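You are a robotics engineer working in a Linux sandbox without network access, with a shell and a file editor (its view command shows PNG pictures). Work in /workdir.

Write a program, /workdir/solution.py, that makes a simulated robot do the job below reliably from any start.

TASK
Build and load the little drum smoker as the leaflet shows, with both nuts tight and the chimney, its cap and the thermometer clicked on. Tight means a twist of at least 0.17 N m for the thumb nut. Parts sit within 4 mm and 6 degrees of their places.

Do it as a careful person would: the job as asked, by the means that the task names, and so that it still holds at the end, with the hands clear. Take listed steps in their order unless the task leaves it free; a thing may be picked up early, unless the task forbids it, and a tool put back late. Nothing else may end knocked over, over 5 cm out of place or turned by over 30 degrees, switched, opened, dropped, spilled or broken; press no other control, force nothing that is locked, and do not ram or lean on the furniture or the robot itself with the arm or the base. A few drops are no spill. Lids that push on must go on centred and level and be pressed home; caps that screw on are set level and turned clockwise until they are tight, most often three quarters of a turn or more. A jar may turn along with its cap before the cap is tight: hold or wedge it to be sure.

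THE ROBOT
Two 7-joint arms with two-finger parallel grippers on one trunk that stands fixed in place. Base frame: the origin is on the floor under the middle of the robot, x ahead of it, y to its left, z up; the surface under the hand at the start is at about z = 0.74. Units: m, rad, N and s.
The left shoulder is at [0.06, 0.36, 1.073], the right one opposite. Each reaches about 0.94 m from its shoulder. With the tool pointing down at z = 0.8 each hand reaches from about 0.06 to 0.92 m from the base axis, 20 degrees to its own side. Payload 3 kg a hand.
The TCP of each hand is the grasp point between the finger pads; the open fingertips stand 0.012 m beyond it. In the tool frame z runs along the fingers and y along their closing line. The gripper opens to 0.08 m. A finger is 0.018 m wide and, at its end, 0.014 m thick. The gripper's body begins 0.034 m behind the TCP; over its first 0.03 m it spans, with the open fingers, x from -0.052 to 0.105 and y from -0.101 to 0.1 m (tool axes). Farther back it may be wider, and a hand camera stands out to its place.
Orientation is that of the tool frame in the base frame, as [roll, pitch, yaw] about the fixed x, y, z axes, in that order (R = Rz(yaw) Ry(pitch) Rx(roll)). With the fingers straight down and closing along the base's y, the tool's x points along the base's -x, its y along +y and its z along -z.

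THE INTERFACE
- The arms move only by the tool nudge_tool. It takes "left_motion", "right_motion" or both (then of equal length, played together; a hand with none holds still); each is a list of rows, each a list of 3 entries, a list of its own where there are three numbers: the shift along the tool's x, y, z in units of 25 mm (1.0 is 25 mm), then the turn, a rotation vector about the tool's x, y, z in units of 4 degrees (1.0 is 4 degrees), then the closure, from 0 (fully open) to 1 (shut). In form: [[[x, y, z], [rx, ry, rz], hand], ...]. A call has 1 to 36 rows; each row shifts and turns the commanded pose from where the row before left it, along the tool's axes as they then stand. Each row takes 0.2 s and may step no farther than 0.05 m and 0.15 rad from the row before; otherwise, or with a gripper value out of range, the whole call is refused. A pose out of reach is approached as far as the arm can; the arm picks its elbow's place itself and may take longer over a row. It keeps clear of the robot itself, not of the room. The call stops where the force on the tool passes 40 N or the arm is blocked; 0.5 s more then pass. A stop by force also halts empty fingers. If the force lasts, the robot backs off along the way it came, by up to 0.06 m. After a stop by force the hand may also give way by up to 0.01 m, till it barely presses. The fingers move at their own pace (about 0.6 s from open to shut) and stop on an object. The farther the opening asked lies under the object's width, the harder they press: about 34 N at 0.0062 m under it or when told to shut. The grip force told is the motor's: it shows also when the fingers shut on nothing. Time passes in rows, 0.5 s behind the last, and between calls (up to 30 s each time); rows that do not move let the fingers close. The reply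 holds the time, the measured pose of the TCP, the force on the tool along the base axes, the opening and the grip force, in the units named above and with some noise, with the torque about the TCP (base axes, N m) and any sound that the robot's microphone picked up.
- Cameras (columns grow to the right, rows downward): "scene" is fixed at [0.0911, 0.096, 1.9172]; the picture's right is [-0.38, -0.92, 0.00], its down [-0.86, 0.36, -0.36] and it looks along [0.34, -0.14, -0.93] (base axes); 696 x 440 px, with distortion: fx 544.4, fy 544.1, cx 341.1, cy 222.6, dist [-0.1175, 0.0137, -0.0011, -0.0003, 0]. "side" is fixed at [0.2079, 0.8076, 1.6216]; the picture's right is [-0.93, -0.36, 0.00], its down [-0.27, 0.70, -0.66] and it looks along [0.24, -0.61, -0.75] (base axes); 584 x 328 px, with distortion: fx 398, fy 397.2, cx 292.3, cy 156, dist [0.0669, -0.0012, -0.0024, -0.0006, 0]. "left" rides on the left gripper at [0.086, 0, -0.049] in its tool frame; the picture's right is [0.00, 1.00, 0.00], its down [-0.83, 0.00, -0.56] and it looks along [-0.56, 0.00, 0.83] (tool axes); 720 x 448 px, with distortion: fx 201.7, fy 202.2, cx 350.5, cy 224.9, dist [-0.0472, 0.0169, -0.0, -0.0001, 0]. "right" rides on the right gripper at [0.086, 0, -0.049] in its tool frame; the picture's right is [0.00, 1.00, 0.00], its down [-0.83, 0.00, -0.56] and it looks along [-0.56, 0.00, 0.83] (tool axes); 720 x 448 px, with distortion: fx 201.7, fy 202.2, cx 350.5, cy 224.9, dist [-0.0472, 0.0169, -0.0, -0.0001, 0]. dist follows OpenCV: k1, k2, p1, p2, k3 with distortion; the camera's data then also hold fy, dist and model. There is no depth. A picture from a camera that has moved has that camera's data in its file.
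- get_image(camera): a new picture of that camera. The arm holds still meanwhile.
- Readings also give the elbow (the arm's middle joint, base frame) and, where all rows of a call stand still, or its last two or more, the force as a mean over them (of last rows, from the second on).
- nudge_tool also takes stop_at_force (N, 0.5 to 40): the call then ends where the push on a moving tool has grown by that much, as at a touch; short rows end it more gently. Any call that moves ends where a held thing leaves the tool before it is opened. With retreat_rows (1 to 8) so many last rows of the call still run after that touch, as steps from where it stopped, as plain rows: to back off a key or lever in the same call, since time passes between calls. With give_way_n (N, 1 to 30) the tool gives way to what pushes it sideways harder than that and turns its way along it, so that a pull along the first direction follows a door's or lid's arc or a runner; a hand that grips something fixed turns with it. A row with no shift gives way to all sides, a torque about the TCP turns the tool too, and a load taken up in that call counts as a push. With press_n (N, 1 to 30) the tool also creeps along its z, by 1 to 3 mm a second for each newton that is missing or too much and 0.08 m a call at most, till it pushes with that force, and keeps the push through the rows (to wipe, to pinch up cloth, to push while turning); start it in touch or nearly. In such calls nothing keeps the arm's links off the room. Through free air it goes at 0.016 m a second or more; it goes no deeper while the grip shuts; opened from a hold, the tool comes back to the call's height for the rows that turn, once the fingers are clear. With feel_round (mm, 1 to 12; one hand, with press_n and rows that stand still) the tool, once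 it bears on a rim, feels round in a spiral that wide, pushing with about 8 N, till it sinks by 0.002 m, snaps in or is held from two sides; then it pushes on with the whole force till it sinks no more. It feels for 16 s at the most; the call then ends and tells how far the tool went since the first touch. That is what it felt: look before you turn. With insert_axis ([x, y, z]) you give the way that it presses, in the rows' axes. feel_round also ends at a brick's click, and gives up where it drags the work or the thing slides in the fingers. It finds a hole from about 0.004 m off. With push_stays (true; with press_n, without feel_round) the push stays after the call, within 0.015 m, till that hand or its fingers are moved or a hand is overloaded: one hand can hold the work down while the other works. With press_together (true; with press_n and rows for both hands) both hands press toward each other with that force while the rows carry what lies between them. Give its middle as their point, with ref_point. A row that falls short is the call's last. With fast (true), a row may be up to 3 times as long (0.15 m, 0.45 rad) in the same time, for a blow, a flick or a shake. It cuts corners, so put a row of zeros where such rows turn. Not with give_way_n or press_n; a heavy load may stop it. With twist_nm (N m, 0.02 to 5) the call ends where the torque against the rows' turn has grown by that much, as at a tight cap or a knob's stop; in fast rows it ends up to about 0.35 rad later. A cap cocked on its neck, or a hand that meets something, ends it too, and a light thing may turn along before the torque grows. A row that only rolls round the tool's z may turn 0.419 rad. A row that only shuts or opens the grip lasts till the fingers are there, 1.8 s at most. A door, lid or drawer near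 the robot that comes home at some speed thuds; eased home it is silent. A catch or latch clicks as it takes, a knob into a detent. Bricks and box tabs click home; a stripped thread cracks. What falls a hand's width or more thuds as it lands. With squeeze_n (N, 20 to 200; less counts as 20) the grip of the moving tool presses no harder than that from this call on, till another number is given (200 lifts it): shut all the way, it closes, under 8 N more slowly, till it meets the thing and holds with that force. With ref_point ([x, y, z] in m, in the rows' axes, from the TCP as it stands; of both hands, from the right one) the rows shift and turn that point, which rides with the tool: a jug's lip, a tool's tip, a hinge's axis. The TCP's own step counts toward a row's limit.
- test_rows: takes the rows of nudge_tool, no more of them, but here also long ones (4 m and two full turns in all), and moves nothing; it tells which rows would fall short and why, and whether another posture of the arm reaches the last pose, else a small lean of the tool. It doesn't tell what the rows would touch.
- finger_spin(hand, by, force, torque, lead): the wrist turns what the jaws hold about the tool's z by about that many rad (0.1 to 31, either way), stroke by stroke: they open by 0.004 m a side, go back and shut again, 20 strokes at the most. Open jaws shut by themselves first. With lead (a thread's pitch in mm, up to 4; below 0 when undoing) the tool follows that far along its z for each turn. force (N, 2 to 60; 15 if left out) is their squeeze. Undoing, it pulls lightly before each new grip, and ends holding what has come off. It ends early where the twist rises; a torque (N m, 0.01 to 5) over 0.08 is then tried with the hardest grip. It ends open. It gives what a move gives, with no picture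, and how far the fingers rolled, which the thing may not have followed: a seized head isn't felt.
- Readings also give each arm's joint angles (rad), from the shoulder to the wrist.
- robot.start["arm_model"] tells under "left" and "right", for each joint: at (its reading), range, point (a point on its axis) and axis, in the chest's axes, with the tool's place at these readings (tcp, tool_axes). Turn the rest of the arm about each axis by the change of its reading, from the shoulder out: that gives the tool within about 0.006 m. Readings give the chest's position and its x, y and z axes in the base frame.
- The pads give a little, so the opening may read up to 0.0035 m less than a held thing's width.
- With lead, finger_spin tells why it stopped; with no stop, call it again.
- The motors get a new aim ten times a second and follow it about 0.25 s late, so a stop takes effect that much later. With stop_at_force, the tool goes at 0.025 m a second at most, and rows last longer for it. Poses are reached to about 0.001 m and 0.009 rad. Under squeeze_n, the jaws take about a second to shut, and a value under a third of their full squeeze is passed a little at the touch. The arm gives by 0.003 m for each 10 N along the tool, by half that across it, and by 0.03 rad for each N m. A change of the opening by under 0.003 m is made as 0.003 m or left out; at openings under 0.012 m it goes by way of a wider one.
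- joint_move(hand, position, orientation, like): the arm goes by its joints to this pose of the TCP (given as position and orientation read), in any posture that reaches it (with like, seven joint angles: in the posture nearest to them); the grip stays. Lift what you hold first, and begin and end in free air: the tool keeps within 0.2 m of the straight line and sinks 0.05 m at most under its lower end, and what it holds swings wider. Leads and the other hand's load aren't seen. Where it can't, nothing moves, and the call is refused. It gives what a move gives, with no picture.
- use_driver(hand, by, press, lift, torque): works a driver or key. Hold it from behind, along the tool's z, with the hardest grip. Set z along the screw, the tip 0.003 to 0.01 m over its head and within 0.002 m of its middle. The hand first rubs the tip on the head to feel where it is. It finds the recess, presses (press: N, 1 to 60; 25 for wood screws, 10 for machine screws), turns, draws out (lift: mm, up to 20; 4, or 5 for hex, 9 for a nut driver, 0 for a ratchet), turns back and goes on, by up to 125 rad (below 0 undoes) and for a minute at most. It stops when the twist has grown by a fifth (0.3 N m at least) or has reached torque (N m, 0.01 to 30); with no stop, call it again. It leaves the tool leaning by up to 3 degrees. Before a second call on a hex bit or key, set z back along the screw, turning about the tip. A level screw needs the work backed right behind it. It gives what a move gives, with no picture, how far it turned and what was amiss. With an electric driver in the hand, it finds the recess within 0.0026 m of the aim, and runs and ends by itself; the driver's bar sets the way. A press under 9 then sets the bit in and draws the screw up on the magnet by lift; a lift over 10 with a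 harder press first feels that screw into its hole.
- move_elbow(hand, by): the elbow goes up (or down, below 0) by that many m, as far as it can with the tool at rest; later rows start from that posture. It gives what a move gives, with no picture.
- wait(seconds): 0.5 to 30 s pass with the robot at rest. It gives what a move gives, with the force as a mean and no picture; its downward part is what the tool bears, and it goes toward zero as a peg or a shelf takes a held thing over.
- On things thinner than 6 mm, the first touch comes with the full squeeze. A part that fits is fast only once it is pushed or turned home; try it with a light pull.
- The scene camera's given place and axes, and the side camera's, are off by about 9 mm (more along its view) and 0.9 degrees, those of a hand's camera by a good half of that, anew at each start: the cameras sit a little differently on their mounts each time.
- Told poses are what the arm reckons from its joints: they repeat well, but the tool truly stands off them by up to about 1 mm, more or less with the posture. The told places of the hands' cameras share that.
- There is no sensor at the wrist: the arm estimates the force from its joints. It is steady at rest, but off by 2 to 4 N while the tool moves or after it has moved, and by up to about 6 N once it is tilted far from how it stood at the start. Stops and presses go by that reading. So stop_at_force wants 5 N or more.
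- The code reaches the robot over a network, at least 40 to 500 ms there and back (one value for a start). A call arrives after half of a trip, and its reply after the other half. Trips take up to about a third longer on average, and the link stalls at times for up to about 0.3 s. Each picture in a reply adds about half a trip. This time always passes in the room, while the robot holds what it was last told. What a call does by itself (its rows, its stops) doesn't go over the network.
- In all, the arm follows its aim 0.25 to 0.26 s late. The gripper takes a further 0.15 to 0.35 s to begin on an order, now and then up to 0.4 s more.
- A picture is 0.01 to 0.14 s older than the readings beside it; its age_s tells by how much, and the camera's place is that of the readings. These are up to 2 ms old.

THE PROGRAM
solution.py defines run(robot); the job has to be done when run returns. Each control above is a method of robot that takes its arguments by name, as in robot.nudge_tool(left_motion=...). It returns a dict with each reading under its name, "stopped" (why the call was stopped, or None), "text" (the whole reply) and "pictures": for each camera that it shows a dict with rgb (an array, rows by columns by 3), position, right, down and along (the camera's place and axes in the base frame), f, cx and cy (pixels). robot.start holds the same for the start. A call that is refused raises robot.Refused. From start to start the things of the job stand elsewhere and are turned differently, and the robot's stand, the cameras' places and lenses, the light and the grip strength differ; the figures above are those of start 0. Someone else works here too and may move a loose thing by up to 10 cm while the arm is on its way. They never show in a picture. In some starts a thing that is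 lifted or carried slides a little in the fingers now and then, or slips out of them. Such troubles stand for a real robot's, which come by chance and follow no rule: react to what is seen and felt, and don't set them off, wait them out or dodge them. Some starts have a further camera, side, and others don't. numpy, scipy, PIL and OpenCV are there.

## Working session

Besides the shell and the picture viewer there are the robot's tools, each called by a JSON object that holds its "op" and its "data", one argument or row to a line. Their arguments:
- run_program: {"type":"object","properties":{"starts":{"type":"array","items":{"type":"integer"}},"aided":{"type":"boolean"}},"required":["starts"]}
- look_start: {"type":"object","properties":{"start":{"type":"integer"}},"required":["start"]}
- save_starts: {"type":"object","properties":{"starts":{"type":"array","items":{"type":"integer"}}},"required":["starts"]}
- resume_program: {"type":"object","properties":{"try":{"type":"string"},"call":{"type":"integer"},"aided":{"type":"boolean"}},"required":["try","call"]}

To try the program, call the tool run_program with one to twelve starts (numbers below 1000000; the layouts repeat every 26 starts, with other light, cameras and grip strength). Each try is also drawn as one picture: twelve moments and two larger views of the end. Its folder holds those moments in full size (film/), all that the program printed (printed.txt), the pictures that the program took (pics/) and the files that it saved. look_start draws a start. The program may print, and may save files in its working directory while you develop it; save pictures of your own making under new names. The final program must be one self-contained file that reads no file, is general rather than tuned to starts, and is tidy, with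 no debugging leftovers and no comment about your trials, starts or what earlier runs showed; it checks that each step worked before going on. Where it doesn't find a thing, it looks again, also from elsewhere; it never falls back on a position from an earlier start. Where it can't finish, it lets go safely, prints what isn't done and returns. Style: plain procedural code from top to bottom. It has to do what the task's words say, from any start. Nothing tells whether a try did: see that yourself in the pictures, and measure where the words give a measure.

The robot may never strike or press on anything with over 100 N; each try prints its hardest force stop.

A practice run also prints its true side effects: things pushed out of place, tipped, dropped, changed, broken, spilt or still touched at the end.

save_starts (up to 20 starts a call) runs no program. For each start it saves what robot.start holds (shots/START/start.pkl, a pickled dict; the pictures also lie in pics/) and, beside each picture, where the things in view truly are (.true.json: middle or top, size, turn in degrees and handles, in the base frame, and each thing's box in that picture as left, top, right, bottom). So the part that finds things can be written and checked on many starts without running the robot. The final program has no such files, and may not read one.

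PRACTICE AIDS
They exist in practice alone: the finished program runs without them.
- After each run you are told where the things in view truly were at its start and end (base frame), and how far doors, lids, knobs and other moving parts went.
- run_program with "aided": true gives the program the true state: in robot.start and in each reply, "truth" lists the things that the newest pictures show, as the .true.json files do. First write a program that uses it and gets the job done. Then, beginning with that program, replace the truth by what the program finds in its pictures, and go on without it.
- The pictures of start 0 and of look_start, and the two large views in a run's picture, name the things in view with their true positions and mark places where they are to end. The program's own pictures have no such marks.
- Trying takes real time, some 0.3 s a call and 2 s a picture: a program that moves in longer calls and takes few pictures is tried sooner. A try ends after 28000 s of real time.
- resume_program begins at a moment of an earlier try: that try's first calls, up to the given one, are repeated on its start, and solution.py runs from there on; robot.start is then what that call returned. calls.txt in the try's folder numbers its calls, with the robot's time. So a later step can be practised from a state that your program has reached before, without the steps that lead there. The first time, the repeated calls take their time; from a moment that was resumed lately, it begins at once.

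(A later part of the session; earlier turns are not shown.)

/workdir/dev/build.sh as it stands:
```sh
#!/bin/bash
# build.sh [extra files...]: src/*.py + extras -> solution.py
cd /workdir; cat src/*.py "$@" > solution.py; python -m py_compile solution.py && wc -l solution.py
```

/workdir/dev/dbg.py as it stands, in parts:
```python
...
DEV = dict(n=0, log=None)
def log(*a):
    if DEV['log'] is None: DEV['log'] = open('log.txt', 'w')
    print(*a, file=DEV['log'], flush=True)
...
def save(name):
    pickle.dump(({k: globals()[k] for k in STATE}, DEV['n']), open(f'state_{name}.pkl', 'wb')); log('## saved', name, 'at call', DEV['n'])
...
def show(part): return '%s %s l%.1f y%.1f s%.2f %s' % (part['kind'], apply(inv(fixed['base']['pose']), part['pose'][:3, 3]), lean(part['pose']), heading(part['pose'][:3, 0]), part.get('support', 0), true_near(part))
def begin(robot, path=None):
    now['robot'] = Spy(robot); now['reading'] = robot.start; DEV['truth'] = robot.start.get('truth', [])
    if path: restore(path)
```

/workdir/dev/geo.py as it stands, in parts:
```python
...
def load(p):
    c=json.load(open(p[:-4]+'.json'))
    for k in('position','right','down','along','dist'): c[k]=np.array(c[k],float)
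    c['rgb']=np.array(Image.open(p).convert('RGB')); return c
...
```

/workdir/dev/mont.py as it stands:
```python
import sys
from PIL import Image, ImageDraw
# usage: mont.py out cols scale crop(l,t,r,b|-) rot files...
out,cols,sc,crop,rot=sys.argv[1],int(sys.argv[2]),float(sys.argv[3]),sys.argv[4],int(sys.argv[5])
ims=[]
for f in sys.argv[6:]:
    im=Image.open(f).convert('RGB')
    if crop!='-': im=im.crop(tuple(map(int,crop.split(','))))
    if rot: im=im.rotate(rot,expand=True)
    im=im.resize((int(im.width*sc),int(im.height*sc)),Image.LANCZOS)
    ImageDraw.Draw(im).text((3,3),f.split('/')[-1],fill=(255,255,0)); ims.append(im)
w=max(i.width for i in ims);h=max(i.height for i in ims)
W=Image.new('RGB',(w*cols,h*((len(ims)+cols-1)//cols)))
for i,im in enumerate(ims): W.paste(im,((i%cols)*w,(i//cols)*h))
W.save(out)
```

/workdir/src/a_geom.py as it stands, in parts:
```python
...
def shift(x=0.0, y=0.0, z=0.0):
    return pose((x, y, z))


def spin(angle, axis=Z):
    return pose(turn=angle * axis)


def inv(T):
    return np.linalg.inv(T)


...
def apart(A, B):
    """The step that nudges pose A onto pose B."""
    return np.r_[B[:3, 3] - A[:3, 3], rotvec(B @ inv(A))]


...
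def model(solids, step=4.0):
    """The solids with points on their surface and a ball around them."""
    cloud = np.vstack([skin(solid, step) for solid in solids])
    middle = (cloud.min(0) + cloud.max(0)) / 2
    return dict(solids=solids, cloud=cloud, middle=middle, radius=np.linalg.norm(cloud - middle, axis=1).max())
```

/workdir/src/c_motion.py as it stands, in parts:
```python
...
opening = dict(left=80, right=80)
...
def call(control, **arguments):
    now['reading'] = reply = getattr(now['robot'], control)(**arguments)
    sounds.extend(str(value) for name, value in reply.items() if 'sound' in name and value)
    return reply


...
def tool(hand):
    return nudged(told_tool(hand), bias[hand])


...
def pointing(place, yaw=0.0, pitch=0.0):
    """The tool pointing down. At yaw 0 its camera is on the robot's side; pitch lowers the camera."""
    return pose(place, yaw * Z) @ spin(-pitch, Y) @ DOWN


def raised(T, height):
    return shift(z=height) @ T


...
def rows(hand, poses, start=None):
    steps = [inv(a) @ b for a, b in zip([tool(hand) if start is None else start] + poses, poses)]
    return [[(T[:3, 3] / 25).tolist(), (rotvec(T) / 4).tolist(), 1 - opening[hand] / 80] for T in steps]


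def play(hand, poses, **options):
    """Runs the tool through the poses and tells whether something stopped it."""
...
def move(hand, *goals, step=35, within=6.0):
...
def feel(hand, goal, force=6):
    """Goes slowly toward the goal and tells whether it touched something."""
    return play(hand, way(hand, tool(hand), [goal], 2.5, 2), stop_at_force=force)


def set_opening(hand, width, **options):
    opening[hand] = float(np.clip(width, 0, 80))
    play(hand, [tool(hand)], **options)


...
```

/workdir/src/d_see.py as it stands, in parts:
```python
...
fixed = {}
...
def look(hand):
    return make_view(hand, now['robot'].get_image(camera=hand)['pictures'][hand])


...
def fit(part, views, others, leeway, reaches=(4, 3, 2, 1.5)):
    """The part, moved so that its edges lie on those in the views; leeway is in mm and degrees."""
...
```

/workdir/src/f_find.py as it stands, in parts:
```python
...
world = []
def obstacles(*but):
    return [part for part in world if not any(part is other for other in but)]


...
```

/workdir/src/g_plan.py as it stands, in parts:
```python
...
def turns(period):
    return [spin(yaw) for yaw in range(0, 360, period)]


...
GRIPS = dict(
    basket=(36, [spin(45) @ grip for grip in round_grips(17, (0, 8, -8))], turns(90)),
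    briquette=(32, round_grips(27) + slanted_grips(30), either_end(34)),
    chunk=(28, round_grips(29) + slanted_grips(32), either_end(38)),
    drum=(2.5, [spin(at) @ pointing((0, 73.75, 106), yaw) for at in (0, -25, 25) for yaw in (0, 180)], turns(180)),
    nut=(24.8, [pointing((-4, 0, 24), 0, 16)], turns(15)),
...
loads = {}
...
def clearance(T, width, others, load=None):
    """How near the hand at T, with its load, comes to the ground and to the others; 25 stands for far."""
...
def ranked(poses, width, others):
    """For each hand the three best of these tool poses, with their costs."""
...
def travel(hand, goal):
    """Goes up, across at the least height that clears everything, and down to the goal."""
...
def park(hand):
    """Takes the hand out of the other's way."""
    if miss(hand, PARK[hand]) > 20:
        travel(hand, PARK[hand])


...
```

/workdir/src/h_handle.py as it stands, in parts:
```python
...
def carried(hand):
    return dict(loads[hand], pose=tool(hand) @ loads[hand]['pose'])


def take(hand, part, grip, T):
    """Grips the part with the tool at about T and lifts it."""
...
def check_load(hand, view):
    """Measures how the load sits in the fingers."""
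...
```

```bash
cd /workdir && cat > dev/lg.sh <<'E'
#!/bin/bash
# lg.sh [run]: compact log of the last (or given) run
d=${1:-$(ls -d /workdir/runs/*/ | tail -1)}; [ -d "$d" ] || d=$(ls -d /workdir/runs/$1*/ | tail -1)
sed -E 's/stopped in row ([0-9]+) \((left|right) hand\): the force on the tool changed.*got/TOUCH\1/; s/ +/ /g; s/\[ /[/g; s/ \]/]/g; s/.insert_axis.: \[[^]]*\]//; s/truth-est/T/; s/stop_at_force/saf/' $d/log.txt
E
chmod +x dev/lg.sh; dev/lg.sh | grep -v -E "^[0-9]+ (pic|t[0-9]+ . nudge [0-9]+ \[)"
```

```text
plans 48 0.17046880722045898
above basket [361.8 -178.2 0.3] l0.2 y2.9 s0.70 T [-0.3 -0.3 -0.7] tilt 0 yaw 93.0 [0.7 0.2 0.4 -0.1 -0. -0.1]
43 t87 r nudge 24 {'saf': 8} [361.8 -177. 18.9] y48 l0.3 F [-0.4 -0.1 -0.1] Mz0.18 gap 48.0/0 
at basket [361.7 -178.2 0.2] l0.1 y2.9 s0.69 T [-0.3 -0.4 -0.7] tilt 0 yaw 93.0 [-0. 0.1 -0. -0. -0.1 -0.]
load [0.2 0. -0.1 -0. 0.1 -0.1] 0.68 in hand [0.7 0.1 18.3] was basket [0.6 1.3 87.] l0.5 y-0.5 s0.00 T [-0.3 -0.6 -0.4] tilt 1 yaw 90.0
 now basket [0.7 1.1 87.1] l0.5 y-0.5 s0.68 T [-0.2 -0.5 -0.5] tilt 1 yaw 90.0
host [0.7 0.5 0.1 -0. 0. -0.] 0.6300014223339311
53 t108 r nudge 21 {'saf': 6} [-0.4 1.1 47.4] y45 l0.3 F [-2.5 0.8 -1.8] Mz0.08 gap 36.4/34 TOUCH21 
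down True [0. -0.4 1. -0.1 0.2 0.1]
set basket [-0.7 0.7 28.5] l0.3 y-0.3 s0.66 T [0.1 0. -0.9] tilt 0 yaw 90.0 [0.1 0.2 0.4 -0.2 0.2 -0.3]
## saved basket at call 57
plans 72 3.024068593978882
above chunk [254.9 -160.6 -0.7] l0.0 y-89.9 s0.01 T [-2.8 -90.2 0.8] tilt 0 yaw -75.0 [0.3 3. -0. -0. 0. 0.]
trouble the chunk is not where it was
refound chunk [344.9 -163.5 -0.8] l0.0 y-89.9 s0.84 T [0. -0.2 0.9] tilt 0 yaw -75.0
plans 72 2.4503846168518066
above chunk [344.5 -163.1 -1.3] l0.1 y60.1 s0.84 T [-0.4 -0.6 1.4] tilt 0 yaw -75.0 [0.4 0.4 -0.5 0. -0. 0.]
72 t162 r nudge 25 {'saf': 8} [344. -163.4 28.1] y60 l0.1 F [0.4 0.7 0.2] Mz0.18 gap 40.0/0 
at chunk [344.7 -163. -0.8] l0.1 y60.1 s1.00 T [-0.4 -0.4 0.9] tilt 0 yaw -75.0 [0. -0.2 0.5 0. -0. 0.]
load [-1.3 0. -0.1 0.6 1.4 -0.] 0.74 in hand [-1.2 0. 28.6] was chunk [-1.8 0.6 53.8] l0.5 y60.1 s0.00 T [0.1 -1. 1.3] tilt 1 yaw -75.0
 now chunk [-2.9 1.3 53.9] l1.7 y60.1 s0.74 T [-0.6 -2.7 1.2] tilt 1 yaw -75.0
host [0.1 0.3 -0. -0. -0. 0.] 0.6751320531177444
82 t178 r nudge 7 {'saf': 6} [1. 1. 58.3] y60 l1.4 F [0.5 -0.4 1.8] Mz0.05 gap 27.0/34 
down False [0.7 -0.2 -1.7 0.1 0. 0.2]
set chunk [-0.3 0.3 29.6] l1.1 y60.0 s0.69 T [-0.1 -1.5 1.5] tilt 0 yaw -75.0 [-0.6 -0.7 -1.9 0.4 -1.3 0.2]
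## saved chunk at call 86
plans 24 2.5612075328826904
above briquette [194.3 -227.3 1.2] l0.0 y-89.9 s0.74 T [1. -1.7 -1.1] tilt 0 yaw -10.0 [-0.3 1.7 0.7 0. 0. 0.]
91 t205 l nudge 24 {'saf': 8} [194.2 -227.6 29.5] y-90 l11.6 F [0. 2.2 -1.2] Mz0.03 gap 43.9/0 
at briquette [193.9 -227.4 0.9] l0.0 y-89.9 s0.71 T [1.1 -2.1 -0.8] tilt 0 yaw -10.0 [-0.1 0.4 -0.3 -0. 0. -0.]
load [-2.6 0.2 0.9 0.1 0.8 -0.] 0.48 in hand [3.5 0.1 29.6] was briquette [0.3 42.9 61.5] l0.6 y-0.4 s0.00 T [3. -0.2 -0.4] tilt 0 yaw 80.0
 now briquette [0.1 45.5 61.1] l1.0 y-0.4 s0.48 T [0.1 -0.4 -0.1] tilt 0 yaw 80.0
host [-0.7 -0.9 0.1 0. -0. 0.1] 0.6952965199408484
101 t223 l nudge 11 {'saf': 6} [1.3 39.6 61.1] y-0 l12.2 F [1.2 0.5 1.1] Mz0.02 gap 31.9/34 TOUCH11 
down True [0.4 -1. -0.1 0.2 0.1 0.2]
set briquette [1.2 41.5 31.2] l1.1 y-0.0 s0.49 T [0.2 -0.4 -0.1] tilt 0 yaw 80.0 [-0.5 -0.8 -0.4 -0.7 0.4 0.2]
plans 12 2.6937761306762695
above briquette [218.6 -66.4 1.3] l0.0 y-89.9 s0.78 T [1. -1.5 -1.2] tilt 0 yaw -143.0 [-0.4 1.5 1.6 -0. 0. 0.]
109 t243 l nudge 24 {'saf': 8} [217.4 -66.1 28.4] y-90 l0.3 F [0.3 0. 0.1] Mz0.14 gap 43.9/0 
at briquette [218.1 -66.4 1.1] l0.0 y-89.9 s0.74 T [1.1 -2.1 -1.] tilt 0 yaw -143.0 [-0. 0.5 -0.2 0. 0. -0.]
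load [-3.6 0. 0.9 0.4 0.6 -0.] 0.58 in hand [-3.4 -0.1 28.7] was briquette [-43.2 -0.1 62.3] l0.8 y-89.7 s0.00 T [0.8 -1.5 -1.2] tilt 1 yaw -143.0
 now briquette [-39.6 -0.1 61.5] l1.1 y-89.7 s0.58 T [0.7 2.2 -0.4] tilt 1 yaw -143.0
host [-1.1 -0.7 -0.1 -0. 0. 0.] 0.6816780115052764
117 t257 l nudge 11 {'saf': 6} [-45.7 -0.5 59.9] y-90 l0.8 F [1.4 -0.3 1.4] Mz0.10 gap 31.0/34 TOUCH11 
down True [-0.3 -0.1 -0.2 -0. -0.1 -0.]
set briquette [-43.5 -0.2 30.9] l1.0 y-90.3 s0.62 T [0.2 2. 0.3] tilt 0 yaw -144.0 [-0.1 1.5 -0.5 -0.8 -0.4 -0.]
plans 34 2.9273018836975098
above briquette [194.2 49.5 -1.1] l0.0 y-14.9 s0.73 T [-0.8 -0.1 1.1] tilt 0 yaw -124.0 [1.4 -0.3 -0.7 -0. 0. -0.]
126 t284 r nudge 25 {'saf': 8} [195.8 47.9 26.1] y-15 l0.1 F [-0.9 0. 1.1] Mz0.24 gap 43.9/0 
at briquette [194.7 49.1 -0.3] l0.1 y-14.9 s0.71 T [-0.4 0.4 0.3] tilt 0 yaw -124.0 [-0.4 -0.4 0.8 0. 0. -0.]
load [-0.9 0. 0.3 0.3 0.9 -0.] 0.49 in hand [-1.3 0. 26.8] was briquette [-2.1 -40.4 64.6] l0.3 y-0.8 s0.00 T [-0.7 -0.4 0.5] tilt 0 yaw -110.0
 now briquette [-2.1 -39.4 64.3] l0.8 y-0.8 s0.49 T [-1.9 -0.5 0.8] tilt 0 yaw -110.0
host [-0.2 1.3 -0.1 0. 0. 0.] 0.664146639877409
134 t298 r nudge 11 {'saf': 6} [-2. -42.1 57.2] y-0 l0.8 F [1.1 0.4 0.] Mz0.02 gap 32.5/34 TOUCH11 
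down True [1. -0. -1.1 -0.1 -0.2 -0.]
set briquette [-1.6 -41.2 30.3] l0.5 y-0.3 s0.45 T [-1. 0. 0.8] tilt 0 yaw -110.0 [0.3 -0.6 -1.3 -0.2 -0.1 -0.]
plans 9 2.4058737754821777
above briquette [193.9 109.2 -0.1] l2.6 y30.1 s0.78 T [0.2 -0.2 0.1] tilt 0 yaw -84.0 [0.5 -0.1 0.5 0.3 -0.9 0.]
142 t316 r nudge 24 {'saf': 8} [194.1 107.4 27.9] y30 l2.5 F [1.7 -0.2 -0.3] Mz0.19 gap 43.5/0 
at briquette [194.1 108.7 0.3] l2.7 y30.1 s0.73 T [0.7 0. -0.3] tilt 0 yaw -84.0 [-0.5 -0.2 0.4 0. -0.1 0.]
load [-1.3 0. 0.3 -0.2 3.2 0.] 0.58 in hand [-0.7 -0.1 27.9] was briquette [42.4 -0.8 63.] l0.3 y90.2 s0.00 T [0.6 0.2 0.1] tilt 3 yaw -24.0
 now briquette [41. -0.8 62.7] l2.9 y90.2 s0.58 T [0.5 -2.1 0.4] tilt 3 yaw -24.0
host [-0.5 0.3 -0.3 -0. 0. -0.] 0.4526925670031506
152 t332 r nudge 11 {'saf': 6} [43.6 0.8 58.8] y89 l2.9 F [-0.9 -0.1 -0.8] Mz0.12 gap 32.3/34 TOUCH11 
down True [0.9 -0.4 -0.5 0.1 -0.2 -0.3]
set briquette [42.7 0.9 30.6] l0.5 y89.5 s0.70 T [0.9 -0.7 0.5] tilt 0 yaw -25.0 [0.9 -1.7 -0.8 -0.3 0. -0.3]
## saved briquettes at call 156
plans 10 0.06465983390808105
above drum [-401.2 -111.6 0.7] l0.2 y-3.5 s0.69 T [0.9 -0.4 -0.5] tilt 0 yaw -4.0 [0.2 0.1 -0.1 -0.3 -0.3 0.2]
161 t355 l nudge 25 {'saf': 8} [-475.3 -106.4 107.7] y-3 l0.1 F [0.3 0.8 0.5] Mz0.08 gap 13.9/0 
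at drum [-401.2 -111.7 0.6] l0.1 y-3.5 s0.71 T [0.9 -0.4 -0.4] tilt 0 yaw -4.0 [-0.1 0. -0.1 0. 0.1 0.]
load [0. 0.3 0.5 -0.2 0.1 0.2] 0.67 in hand [0.8 -73.4 107.4] was drum [-1.3 -1.2 99.7] l0.5 y-90.0 s0.00 T [1.7 0.6 -0.6] tilt 0 yaw -90.0
 now drum [-1.3 -0.9 99.2] l0.4 y-90.2 s0.67 T [1.5 0.7 -0.1] tilt 0 yaw -90.0
host [-0.2 -0.7 -0.1 0. -0. -0.] 0.5783413357564224
172 t375 l nudge 11 {'saf': 6} [1.4 73.5 177.8] y-90 l0.3 F [1.8 -0.1 -4.8] Mz-0.05 gap 2.2/34 TOUCH11 
down True [-0.2 -0. 0.7 0. 0.1 0.1]
set drum [0.3 -0.4 70.9] l0.1 y-89.6 s0.64 T [1.2 0. -0.8] tilt 0 yaw -90.0 [-0.1 0.4 1. -0. 0.1 0.4]
## saved drum at call 176
```

```bash
cd /workdir && ls runs/014_start0/pics/*.png | xargs -n1 basename | tr '\n' ' '; python dev/mont.py v/a.png 4 1.25 200,90,520,370 180 $(ls runs/014_start0/pics/*.png | sed -n '10,12p;14,16p;18,19p;27,28p;31,32p')
```

```text
055_right.png 058_right.png 063_right.png 074_right.png 080_left.png 084_right.png 087_right.png 089_right.png 093_right.png 095_right.png 100_right.png 111_right.png 116_left.png 118_left.png 123_left.png 133_left.png 137_left.png 139_left.png 144_left.png 151_left.png 156_right.png 158_right.png 163_right.png 171_right.png 174_right.png 176_right.png 181_right.png 191_right.png 195_left.png 197_left.png 203_left.png 213_left.png 
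```

View /workdir/v/a.png

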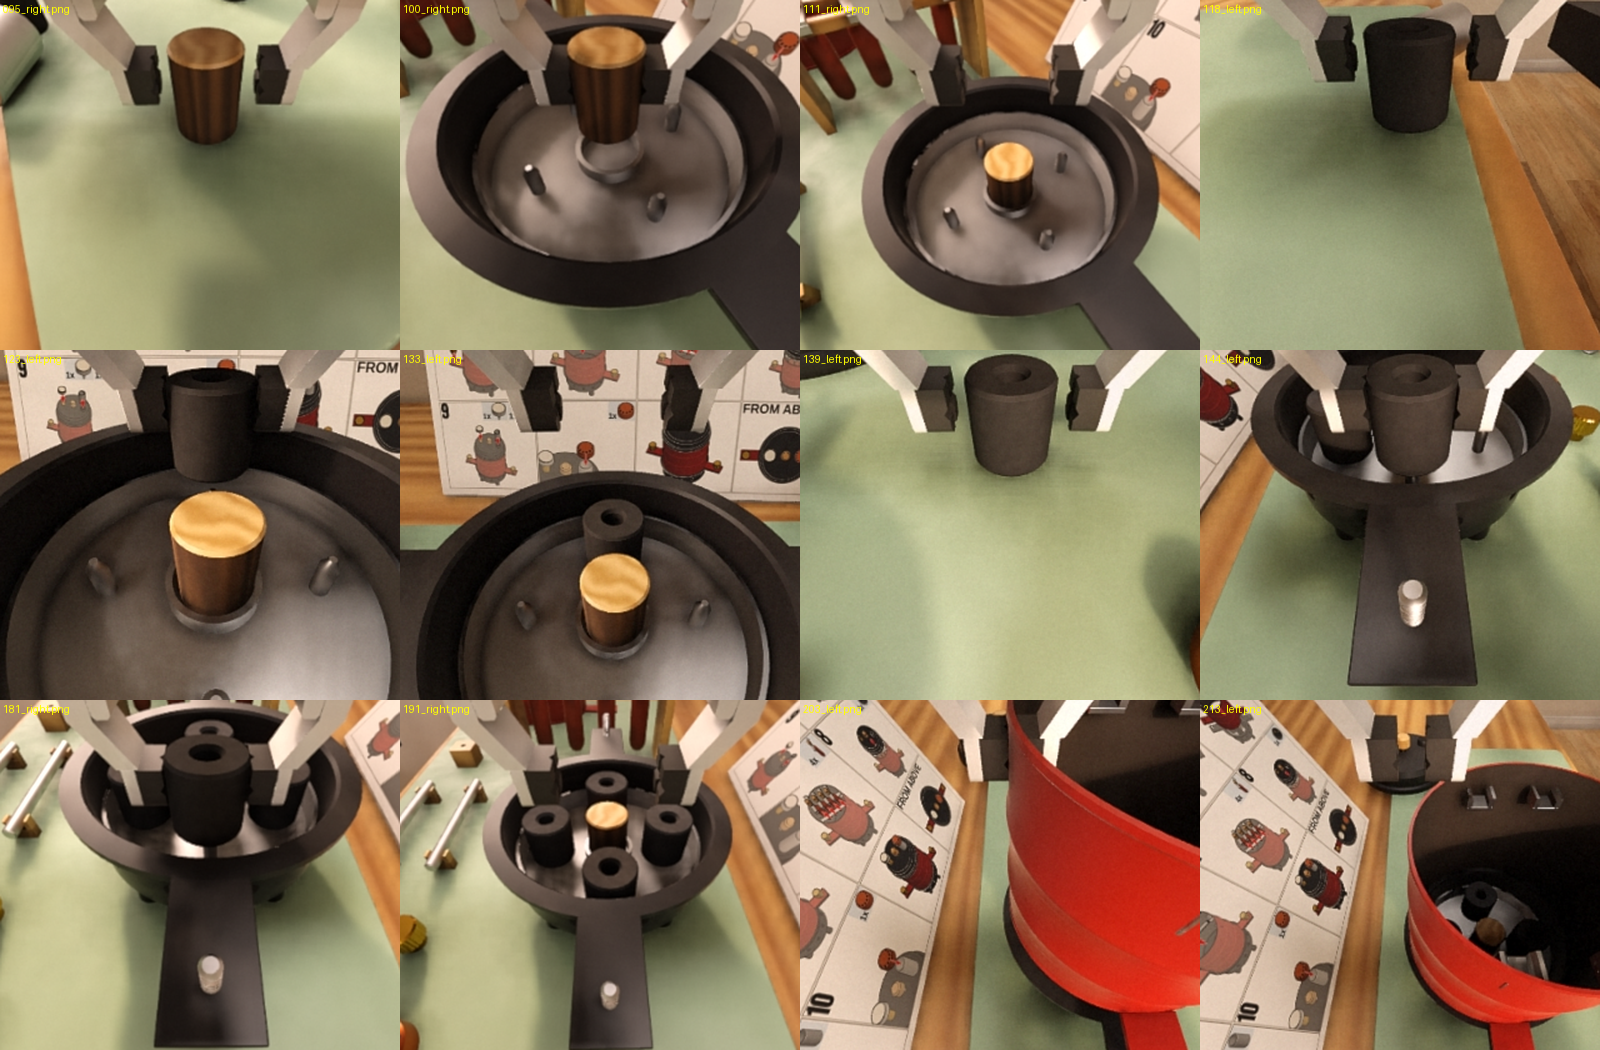

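```bash
cd /workdir/dev && cat >> common.py <<'E'
def log(*a): print(*a)
def restore(path):
    st, n = pickle.load(open(path, 'rb'))
    for k, v in st.items():
        globals()[k].clear(); (globals()[k].extend if isinstance(v, list) else globals()[k].update)(v)
E
cat > t21.py <<'E'
from common import *
restore('/workdir/runs/014_start0/state_drum.pkl')
S=fixed['base']['pose']
others=[p for p in world if p['kind'] in('drum','rack','hanger','base')]
for p in others:
    if p['kind']=='drum': p['pose']=S@shift(z=70)
    if p['kind']=='base': p['solids']=p['solids'][:3]; p.update(model(p['solids']))
    if p['kind']=='drum': p.update(model(p['solids'],2))
for side in 1,-1:
  for pitch in 12,16,20,25,30,35,45:
    o=[]
    for off,z in (0,19),(3,20),(4,24),(6,24):
        G=pointing((-off,0,z),0,pitch); ok=[]
        for yaw in range(0,90,2):
            c=min(clearance(S@shift(116*side,0,73+dz)@spin(90+90*side+sg*yaw)@G,31,others) for dz in (0,12) for sg in(1,-1))
            if c<2: break
        o.append(yaw-2)
    print(side,pitch,o)
E
python t21.py
```

```text
1 12 [-2, 2, 8, 14]
1 16 [6, 18, 24, 40]
1 20 [24, 42, 42, 44]
1 25 [42, 44, 44, 46]
1 30 [46, 48, 48, 50]
1 35 [48, 50, 50, 52]
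1 45 [54, 56, 56, 58]
-1 12 [-2, 2, 8, 14]
-1 16 [-2, 8, 8, 10]
-1 20 [-2, -2, 8, 10]
-1 25 [-2, -2, -2, -2]
-1 30 [-2, -2, -2, -2]
-1 35 [-2, -2, -2, -2]
-1 45 [-2, -2, -2, -2]
```

```bash
cd /workdir && cat > dev/x4.py <<'E'

def part_of(kind, k=0): return [p for p in world if p['kind'] == kind and not p.get('home')][k]
def run(robot):
    begin(robot, '/workdir/runs/014_start0/state_drum.pkl')
    base = world[0]; S = base['pose']; hand = 'right'
    part = part_of('nut'); G = pointing((-3, 0, 20), 0, 22)
    GRIPS['nut'] = (24.8, [G], turns(15))
    park('left')
    T = ranked([part['pose'] @ t @ G for t in turns(15)], 37, obstacles(part))[hand][0][1]
    take(hand, part, G, T)
    goal = S @ shift(116, 0, 73) @ spin(180 + 38)
    travel(hand, raised(goal @ G, 27))
    view = look(hand); check_load(hand, view)
    h2 = fit(base, [view], obstacles(base) + [carried(hand)], (1, 1, 1, 0.1, 0.1, 0.3), (3, 2, 1.5))
    log('host', apart(base['pose'], h2['pose']), h2['support'])
    T = goal @ inv(loads[hand]['pose'])
    move(hand, raised(T, 19), step=5, within=0.8)
    touched = feel(hand, raised(T, -3))
    log('down', touched, apart(T, tool(hand)), show(carried(hand))); save('nutdown')
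    look(hand)
    axis = (-tool(hand)[2, :3]).tolist()
    for k in range(5):
        N = carried(hand)['pose']; A = shift(*N[:3, 3]); T0 = tool(hand)
        play(hand, [A @ spin(-a) @ inv(A) @ T0 for a in np.linspace(0, 76, 13)], press_n=5, insert_axis=axis, twist_nm=0.3)
        log('turned', show(carried(hand)))
        set_opening(hand, 31); T0 = tool(hand)
        look(hand); log('open', show(carried(hand)))
        play(hand, [A @ spin(a) @ inv(A) @ T0 for a in np.linspace(0, 76, 13)])
        set_opening(hand, 0)
E
dev/build.sh dev/dbg.py dev/x4.py
```

```text
1107 solution.py
```

{"op": "resume_program", "data": {
  "try": "014_start0",
  "call": 176,
  "aided": true
}}

```text
start 0: the program ran to its end; ended at 470 s after 39 calls; force stops 0; side effects: smoker drum is still touched; smoker nut1 is still touched; picture: runs/015_start0/film.png
truly, at the start (base frame, m): charcoal basket middle [0.438, -0.307, 0.762], turned 93.0 degrees; briquette middle [0.725, -0.139, 0.769], turned -84.0 degrees; briquette middle [0.665, -0.139, 0.769], turned -124.0 degrees; briquette middle [0.551, -0.165, 0.769], turned -143.0 degrees; briquette middle [0.39, -0.141, 0.769], turned -10.0 degrees; hickory chunk middle [0.456, -0.203, 0.771], turned -74.0 degrees; smoker drum middle [0.505, 0.456, 0.812], turned -4.0 degrees; hanging rod middle [0.411, 0.12, 0.767], turned -90.0 degrees; hanging rod middle [0.466, 0.12, 0.767], turned -90.0 degrees; sausage hanger middle [0.537, 0.26, 0.817], turned 0.0 degrees; sausage hanger middle [0.577, 0.26, 0.817], turned 0.0 degrees; sausage hanger middle [0.617, 0.26, 0.817], turned 0.0 degrees; sausage hanger middle [0.657, 0.26, 0.817], turned 0.0 degrees; smoker lid middle [0.707, -0.313, 0.785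], turned -146.0 degrees; thumb nut middle [0.373, 0.0, 0.763], turned 140.0 degrees; thumb nut middle [0.472, -0.005, 0.763], turned -90.0 degrees
truly, at the end (base frame, m): charcoal basket middle [0.617, 0.053, 0.79], turned 92.0 degrees; briquette middle [0.619, 0.009, 0.8], turned -23.0 degrees; briquette middle [0.575, 0.052, 0.8], turned -108.0 degrees; briquette middle [0.615, 0.096, 0.8], turned -141.0 degrees; briquette middle [0.659, 0.054, 0.8], turned 83.0 degrees; hickory chunk middle [0.617, 0.051, 0.802], turned -73.0 degrees; smoker drum middle [0.617, 0.052, 0.882], turned -88.0 degrees; hanging rod middle [0.411, 0.12, 0.767], turned -90.0 degrees; hanging rod middle [0.466, 0.12, 0.767], turned -90.0 degrees; sausage hanger middle [0.537, 0.26, 0.817], turned 0.0 degrees; sausage hanger middle [0.577, 0.26, 0.817], turned 0.0 degrees; sausage hanger middle [0.617, 0.26, 0.817], turned 0.0 degrees; sausage hanger middle [0.657, 0.26, 0.817], turned 0.0 degrees; smoker lid middle [0.707, -0.313, 0.785], turned -146.0 degrees; thumb nut middle [0.373, 0.0, 0.763], turned 140.0 degrees; thumb nut middle [0.62, -0.063, 0.842], turned -55.0 degrees
```

```bash
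cd /workdir && dev/lg.sh | grep -v -E "^[0-9]+ pic"; python dev/mont.py v/a.png 4 1.25 200,90,520,370 180 $(ls $(ls -d runs/*/ | tail -1)pics/*.png | head -8)
```

```text
177 t385 l nudge 19 [-394.7 -215.7 348.3] y-0 l0.4 F [0.9 -0.8 1.1] Mz0.01 gap 10.3/0 
178 t391 r nudge 22 [62.6 -146.5 80.1] y75 l22.1 F [-0.4 0.8 0.9] Mz0.17 gap 36.3/0 
above nut [59.4 -144.4 -0.6] l0.0 y75.1 s0.58 T [0.2 -0.7 1.] tilt 0 yaw -90.0 [0.6 0.5 0.2 0. -0. 0.]
180 t398 r nudge 25 {'saf': 8} [63. -145.3 18.] y75 l22.1 F [-0.4 0.5 0.4] Mz0.25 gap 36.3/0 
at nut [60.1 -144.7 0.2] l0.0 y75.1 s0.46 T [0.4 -0. 0.2] tilt 0 yaw -90.0 [-0.3 -0.7 0.8 0. -0. 0.]
182 t400 r nudge 1 [62.3 -145.5 18.5] y75 l22.1 F [-0.3 0.6 0.4] Mz0.24 gap 23.8/34 
183 t402 r nudge 5 [62.7 -146.2 78.2] y75 l22.1 F [-0.2 0.6 -1.1] Mz0.00 gap 23.8/34 
184 t406 r nudge 17 [117.2 2.2 120.] y128 l21.9 F [-0.3 -0.2 -2.] Mz0.16 gap 23.8/33 
load [1.1 0.1 -2.2 0.4 1.7 -0.2] 0.32 in hand [5.8 0.1 15.7] was nut [115.5 1.2 101.7] l0.3 y128.1 s0.00 T [0.6 0.2 0.6] tilt 0 yaw -37.0
 now nut [117. 2.2 103.3] l2.0 y128.1 s0.32 T [-0.2 1.5 -1.] tilt 0 yaw -37.0
host [0. 0.3 0.5 -0. -0. 0.] 0.46565488576791153
186 t409 r nudge 3 [116.4 0.1 109.3] y128 l23.5 F [-0.7 0.9 -1.5] Mz0.20 gap 23.8/35 
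187 t410 r nudge 1 [116.6 1. 109.2] y128 l24.3 F [-0.7 0.4 -2.2] Mz0.19 gap 23.8/34 
188 t411 r nudge 1 [116.7 0.2 108.7] y128 l23.5 F [-0.4 0.9 -2.] Mz0.28 gap 23.8/34 
189 t413 r nudge 9 {'saf': 6} [117.8 1.4 98.9] y128 l23.5 F [-0.1 0. -0.6] Mz0.18 gap 23.8/34 TOUCH6 
down True [0.9 -1.2 9. -0.2 -0.1 -0.2] nut [117.2 0.9 82.] l0.3 y127.8 s0.32 T [-0.1 0.9 -1.7] tilt 0 yaw -37.0
## saved nutdown at call 189
191 t417 r nudge 13 {'press_n': 5, , 'twist_nm': 0.3} [117.7 -1.1 98.2] y52 l23.7 F [-3.1 -3.7 3.3] Mz0.13 gap 23.8/34 
turned nut [116.7 -0.5 81.3] l0.1 y52.1 s0.32 T [1.3 0.4 -1.] tilt 0 yaw -112.0
192 t419 r nudge 1 [117.7 -1.1 98.2] y52 l23.9 F [-0.6 -0.7 -0.6] Mz0.12 gap 30.9/0 
open nut [116.9 -0.6 81.3] l0.2 y52.2 s0.32 T [1.4 0.6 -1.] tilt 0 yaw -112.0
194 t423 r nudge 13 [118. 1.9 95.5] y128 l23.8 F [-0.8 -0.3 -2.1] Mz0.03 gap 30.9/0 
195 t425 r nudge 1 [118.1 1.8 95.5] y128 l23.8 F [-0.1 0. -2.1] Mz0.05 gap 24.0/34 
196 t428 r nudge 13 {'press_n': 5, , 'twist_nm': 0.3} [118.3 -0.7 95.1] y52 l23.9 F [-7.4 -2.4 4.3] Mz0.16 gap 24.0/34 
turned nut [117.2 -0.1 78.2] l0.3 y52.1 s0.32 T [1.8 1. 2.1] tilt 0 yaw 173.0
197 t430 r nudge 1 [118.3 -0.7 95.1] y52 l24.0 F [-1.8 0.3 0.1] Mz0.14 gap 30.9/0 
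open nut [117.3 0.1 78.4] l0.4 y52.1 s0.32 T [1.7 1.1 2.] tilt 0 yaw 173.0
199 t435 r nudge 13 [119.4 3.1 92.2] y128 l24.1 F [-0.9 0.6 -1.] Mz0.19 gap 30.9/0 
200 t436 r nudge 1 [119.1 3.2 92.4] y127 l24.2 F [-0.4 1.4 -0.8] Mz0.15 gap 24.1/34 
201 t440 r nudge 13 {'press_n': 5, , 'twist_nm': 0.3} [119.5 0.1 92.2] y51 l24.1 F [-4. -0.3 4.3] Mz0.06 gap 24.1/34 
turned nut [118.3 0.7 75.4] l0.7 y51.8 s0.32 T [2. 2.2 5.] tilt 0 yaw 97.0
202 t442 r nudge 1 [119.5 0.1 92.3] y51 l24.1 F [-0.4 0.4 -0.5] Mz0.08 gap 31.0/0 
open nut [118.3 1. 75.5] l0.8 y51.8 s0.32 T [1.8 2.2 4.8] tilt 0 yaw 97.0
204 t446 r nudge 13 [121.3 3.7 89.5] y128 l24.0 F [-0.9 0.7 -1.3] Mz0.12 gap 31.0/0 
205 t448 r nudge 1 [120.7 3.9 89.7] y128 l24.0 F [0.1 1.9 -1.3] Mz0.07 gap 24.1/34 
206 t451 r nudge 13 {'press_n': 5, , 'twist_nm': 0.3} [121.2 1.8 89.5] y52 l24.1 F [-6.9 -2.6 4.7] Mz0.14 gap 24.1/35 
turned nut [120.1 2.4 72.7] l0.5 y52.1 s0.32 T [2.3 1.9 6.6] tilt 0 yaw 21.0
207 t453 r nudge 1 [121.2 1.9 89.6] y52 l24.1 F [-0.8 -0.1 0.5] Mz0.11 gap 31.0/0 
open nut [120.4 2.4 72.8] l0.4 y51.9 s0.32 T [2.4 2.2 6.6] tilt 0 yaw 21.0
209 t457 r nudge 13 [122.3 6. 89.2] y128 l24.3 F [2.1 -0.3 3.8] Mz-0.03 gap 31.3/0 
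210 t458 r nudge 1 [121.3 5.8 89.5] y128 l24.2 F [2.2 0.9 4.7] Mz0.06 gap 24.1/35 
211 t462 r nudge 13 {'press_n': 5, , 'twist_nm': 0.3} [121.2 1.7 89.3] y52 l23.7 F [-5.8 -5. 7.1] Mz0.05 gap 24.1/34 
turned nut [120.2 2.2 72.5] l0.2 y52.3 s0.32 T [2.5 1.9 6.9] tilt 0 yaw -55.0
212 t464 r nudge 1 [121.2 1.6 89.4] y52 l23.5 F [0.2 0.2 1.3] Mz0.15 gap 31.2/0 
open nut [120.2 1.9 72.8] l0.2 y52.4 s0.32 T [2.8 2. 6.5] tilt 0 yaw -55.0
214 t469 r nudge 13 [124.3 6.9 88.9] y127 l24.1 F [-1. 1. -0.1] Mz0.05 gap 31.2/0 
215 t470 r nudge 1 [124. 7.2 89.2] y127 l24.1 F [-1. 1. 0.3] Mz0.07 gap 24.0/34 
```

```bash
cd /workdir/dev && cat > t22.py <<'E'
exec(open('t21.py').read().split('for side in')[0])
side=-1
for pitch in 12,14,16,18,20:
    o=[]
    for off,z in (4,24),(6,24),(4,26),(6,26),(8,26),(6,27.5):
        G=pointing((-off,0,z),0,pitch); r=[]
        for dz in 0,6:
            for yaw in range(0,90,3):
                c=min(clearance(S@shift(116*side,0,73+dz)@spin(90+90*side+sg*yaw)@G,31,others) for sg in(1,-1))
                if c<2: break
            r.append(yaw-3)
        o.append(r)
    print(side,pitch,o)
E
python t22.py
```

```text
-1 12 [[6, 6], [15, 15], [6, 6], [15, 15], [39, 39], [15, 15]]
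-1 14 [[12, 12], [30, 39], [12, 12], [39, 39], [42, 42], [39, 39]]
-1 16 [[9, 27], [9, 39], [12, 27], [15, 39], [18, 42], [30, 39]]
-1 18 [[9, 15], [9, 18], [9, 30], [9, 30], [12, 30], [9, 42]]
-1 20 [[9, 9], [9, 9], [9, 9], [9, 12], [12, 15], [12, 21]]
```

View /workdir/v/a.png

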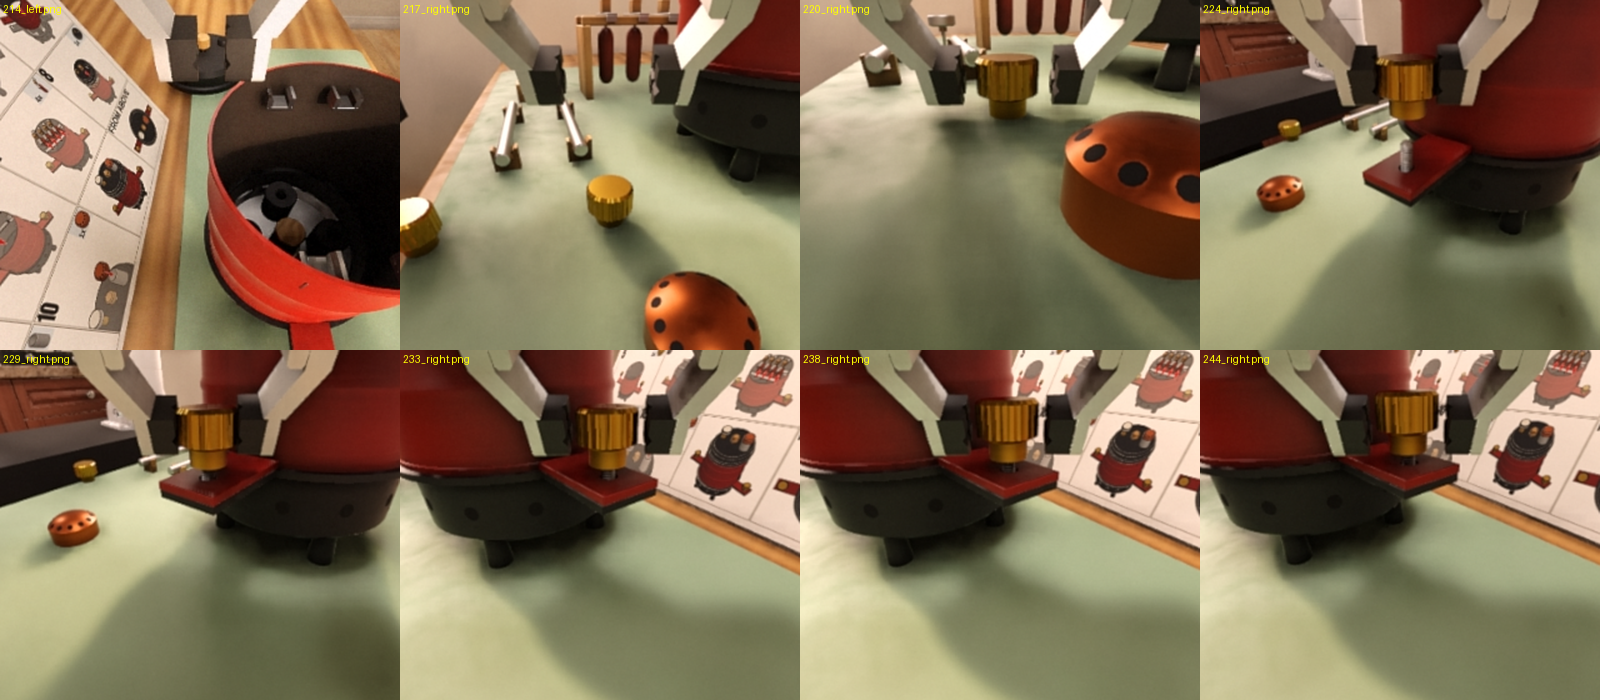

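```bash
cd /workdir && cat > dev/x4.py <<'E'

def part_of(kind, k=0): return [p for p in world if p['kind'] == kind and not p.get('home')][k]
def stroke_rows(hand, A, G, count, swing=30):
    motion, last = [], tool(hand)
    for _ in range(count):
        for width, yaws in (17.5, [swing]), (17.5, np.linspace(swing, -swing, 9)[1:]), (31, [-swing]), (31, np.linspace(-swing, swing, 9)[1:]):
            opening[hand] = width
            poses = [A @ spin(yaw) @ G for yaw in yaws]
            motion += rows(hand, poses, last); last = poses[-1]
    return motion
def run(robot):
    begin(robot, '/workdir/runs/014_start0/state_drum.pkl')
    base = world[0]; S = base['pose']; hand = 'left'
    part = part_of('nut'); G = pointing((-5, 0, 20), 0, 15)
    GRIPS['nut'] = (24.8, [G], turns(15))
    T = ranked([part['pose'] @ t @ G for t in turns(15)], 37, obstacles(part))[hand][0][1]
    take(hand, part, G, T)
    goal = S @ shift(-116, 0, 80) @ spin(0)
    travel(hand, raised(goal @ G, 20))
    view = look(hand); keep = loads[hand]; check_load(hand, view); loads[hand] = keep
    h2 = fit(base, [view], obstacles(base) + [carried(hand)], (1, 1, 1, 0.1, 0.1, 0.3), (3, 2, 1.5))
    log('host', apart(base['pose'], h2['pose']), h2['support'])
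    T = goal @ inv(loads[hand]['pose'])
    move(hand, raised(T, 12), step=5, within=0.8)
    touched = feel(hand, raised(T, -3))
    log('down', touched, apart(T, tool(hand)), show(carried(hand))); save('nutdown')
    set_opening(hand, 31)
    A = S @ shift(-116, 0, 73); G = pointing((-6, 0, 26.5), 0, 14.5)
    move(hand, A @ G, A @ spin(30) @ G, step=3)
    for k in range(30):
        r = call('nudge_tool', **{hand + '_motion': stroke_rows(hand, A, G, 2)}, twist_nm=0.35)
        if k % 4 == 0 or r['stopped']: look(hand); log(show(carried(hand)))
        if r['stopped']: break
    save('stopped')
E
dev/build.sh dev/dbg.py dev/x4.py
```

```text
1112 solution.py
```

{"op": "resume_program", "data": {
  "try": "014_start0",
  "call": 176,
  "aided": true
}}

```text
start 0: the program ran to its end; ended at 466 s after 24 calls; force stops 0; side effects: none; picture: runs/016_start0/film.png
truly, at the start (base frame, m): charcoal basket middle [0.438, -0.307, 0.762], turned 93.0 degrees; briquette middle [0.725, -0.139, 0.769], turned -84.0 degrees; briquette middle [0.665, -0.139, 0.769], turned -124.0 degrees; briquette middle [0.551, -0.165, 0.769], turned -143.0 degrees; briquette middle [0.39, -0.141, 0.769], turned -10.0 degrees; hickory chunk middle [0.456, -0.203, 0.771], turned -74.0 degrees; smoker drum middle [0.505, 0.456, 0.812], turned -4.0 degrees; hanging rod middle [0.411, 0.12, 0.767], turned -90.0 degrees; hanging rod middle [0.466, 0.12, 0.767], turned -90.0 degrees; sausage hanger middle [0.537, 0.26, 0.817], turned 0.0 degrees; sausage hanger middle [0.577, 0.26, 0.817], turned 0.0 degrees; sausage hanger middle [0.617, 0.26, 0.817], turned 0.0 degrees; sausage hanger middle [0.657, 0.26, 0.817], turned 0.0 degrees; smoker lid middle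 [0.707, -0.313, 0.785], turned -146.0 degrees; thumb nut middle [0.373, 0.0, 0.763], turned 140.0 degrees; thumb nut middle [0.472, -0.005, 0.763], turned -90.0 degrees
truly, at the end (base frame, m): charcoal basket middle [0.616, 0.056, 0.79], turned 90.0 degrees; briquette middle [0.617, 0.013, 0.8], turned -25.0 degrees; briquette middle [0.616, 0.1, 0.8], turned -143.0 degrees; briquette middle [0.658, 0.056, 0.8], turned 81.0 degrees; hickory chunk middle [0.616, 0.055, 0.802], turned -75.0 degrees; smoker drum middle [0.616, 0.056, 0.882], turned -90.0 degrees; hanging rod middle [0.411, 0.12, 0.767], turned -90.0 degrees; hanging rod middle [0.466, 0.12, 0.767], turned -90.0 degrees; sausage hanger middle [0.537, 0.26, 0.817], turned 0.0 degrees; sausage hanger middle [0.577, 0.26, 0.817], turned 0.0 degrees; sausage hanger middle [0.617, 0.26, 0.817], turned 0.0 degrees; sausage hanger middle [0.657, 0.26, 0.817], turned 0.0 degrees; smoker lid middle [0.707, -0.313, 0.785], turned -146.0 degrees; thumb nut middle [0.373, 0.0, 0.763], turned 140.0 degrees; thumb nut middle [0.616, 0.172, 0.841], turned -92.0 degrees; chimney middle [0.375, -0.202, 0.766], turned 15.0 degrees
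```

```bash
cd /workdir && dev/lg.sh | grep -v -E "^[0-9]+ pic"; python dev/mont.py v/a.png 4 1.25 200,90,520,370 180 $(ls $(ls -d runs/*/ | tail -1)pics/*.png | tail -8)
```

```text
177 t385 l nudge 15 [57. -148.5 78.] y-30 l15.3 F [1.6 1.5 1.6] Mz-0.06 gap 37.4/0 
above nut [60.6 -144.4 -0.4] l0.0 y-29.9 s0.65 T [0.2 0.5 0.8] tilt 0 yaw -90.0 [0.5 -0.8 0.4 0. -0. -0.]
179 t392 l nudge 24 {'saf': 8} [58.7 -148.5 19.7] y-30 l14.8 F [1. 0.6 2.7] Mz0.10 gap 37.4/0 
at nut [60.2 -144.9 0.2] l0.0 y-29.9 s0.53 T [0.7 0.1 0.2] tilt 0 yaw -90.0 [-0.5 0.4 0.6 -0. -0. 0.]
181 t394 l nudge 1 [58.8 -148.5 19.1] y-30 l14.8 F [1.1 0.3 2.8] Mz0.20 gap 23.8/34 
182 t396 l nudge 5 [60. -148.7 78.7] y-30 l14.8 F [0.8 1.2 -0.6] Mz-0.02 gap 23.8/34 
183 t400 l nudge 18 [-121.1 0.1 120.6] y-90 l15.0 F [1.6 -0.6 0.3] Mz-0.01 gap 23.8/34 
load [4.7 0.1 -3.6 -0.2 2.2 0.1] 0.24 in hand [5.8 0. 15.6] was nut [-117.3 -0.2 100.8] l0.2 y-90.3 s0.00 T [1.2 0.4 0.6] tilt 0 yaw -150.0
 now nut [-122.8 -0.1 103.] l1.9 y-90.3 s0.24 T [1.1 -4.7 -1.6] tilt 0 yaw -150.0
host [-0.5 -0.1 0.1 0. -0. -0.1] 0.44219349063581515
185 t402 l nudge 2 [-119.6 0.2 110.7] y-90 l14.9 F [2.2 0.4 -0.1] Mz0.07 gap 23.8/33 
186 t404 l nudge 1 [-119.7 0.2 110.9] y-90 l14.9 F [2.1 0.4 -0.4] Mz0.07 gap 23.8/34 
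187 t405 l nudge 1 [-120.5 -0.3 111.6] y-90 l14.6 F [2. 0.9 -0.5] Mz0.04 gap 23.8/34 
188 t406 l nudge 1 [-120.7 -0.3 111.2] y-90 l14.8 F [1.9 0.9 -0.7] Mz0.03 gap 23.8/34 
189 t408 l nudge 7 {'saf': 6} [-119.7 -0.8 98.6] y-90 l14.8 F [1.7 2. -0.3] Mz-0.04 gap 23.8/34 TOUCH7 
down True [-0.7 -0.3 -0.5 0. -0.1 -0.] nut [-115.7 -0.7 79.5] l0.1 y-90.0 s0.00 T [1.7 -0. 0.9] tilt 0 yaw -150.0
## saved nutdown at call 189
190 t410 l nudge 1 [-119.1 0.3 98.4] y-90 l14.8 F [1.3 2. -0.3] Mz0.03 gap 30.9/0 
191 t412 l nudge 7 [-121.1 -3. 100.2] y-60 l14.5 F [0.8 1.9 -0.9] Mz-0.09 gap 30.9/0 
192 t422 l nudge 36 {'twist_nm': 0.35} [-123.3 -3.6 99.4] y-60 l14.6 F [1.4 2. -0.2] Mz0.05 gap 31.0/0 
nut [-119.8 -1.3 81.1] l0.2 y-60.1 s0.00 T [2.3 -3. -0.7] tilt 0 yaw 91.0
194 t432 l nudge 36 {'twist_nm': 0.35} [-123.2 -2.4 100.] y-60 l14.5 F [1. 2.5 0.6] Mz-0.15 gap 30.7/0 
195 t441 l nudge 36 {'twist_nm': 0.35} [-123.2 -3.2 100.1] y-60 l14.5 F [2. 0.4 -1.9] Mz0.03 gap 31.0/0 
196 t451 l nudge 36 {'twist_nm': 0.35} [-122.6 -3.6 98.9] y-60 l14.5 F [0.1 0.4 -0.6] Mz0.04 gap 31.0/0 
197 t461 l nudge 36 {'twist_nm': 0.35} [-122.4 -2.3 100.4] y-60 l14.6 F [3.1 1.2 -1.3] Mz0.01 gap 30.7/0 
nut [-118.9 -0.6 81.6] l0.3 y-60.1 s0.00 T [0.6 -2.1 -2.2] tilt 0 yaw -32.0
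199 t465 l nudge 36 {'twist_nm': 0.35} [-121.3 1.9 99.5] y-120 l14.6 F [0.4 -0.7 1.] Mz0.03 gap 31.0/0 stopped in row 10 (left hand): the torque grew by the amount asked; the commanded pose is now the measured one 
nut [-118.2 -0.3 79.9] l0.4 y-120.2 s0.00 T [0.3 -1.4 -1.5] tilt 0 yaw -92.0
## saved stopped at call 200
```

```bash
cd /workdir && cat > dev/x4.py <<'E'

def stroke_rows(hand, A, G, count, swing=30):
    motion, last = [], tool(hand)
    for _ in range(count):
        for width, yaws in (31, [-swing]), (31, np.linspace(-swing, swing, 9)[1:]), (17.5, [swing]), (17.5, np.linspace(swing, -swing, 9)[1:]):
            opening[hand] = width
            poses = [A @ spin(yaw) @ G for yaw in yaws]
            motion += rows(hand, poses, last); last = poses[-1]
    return motion
def tr(n): return [(np.array(t['centre']) * 1000, t['yaw']) for t in DEV['truth'] if n in t['name'] and t['centre'][2] > 0.8]
def run(robot):
    begin(robot, '/workdir/runs/016_start0/state_stopped.pkl')
    base = world[0]; S = base['pose']; hand = 'left'
    A = S @ shift(-116, 0, 73); G = pointing((-6, 0, 26.5), 0, 14.5); hard = 0
    for k in range(22):
        r = call('nudge_tool', **{hand + '_motion': stroke_rows(hand, A, G, 2)})
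        log('   M', r['left_torque'], 'lag %.2f' % apart(A @ spin(-30) @ G, tool(hand))[5])
        hard += abs(r['left_torque'][2]) > 0.3
        if k % 4 == 0 or hard or k > 12: look(hand); log(tr('nut'), tr('drum'))
        if r['stopped'] or hard > 2: break
    save('stopped')
E
dev/build.sh dev/dbg.py dev/x4.py
```

```text
1099 solution.py
```

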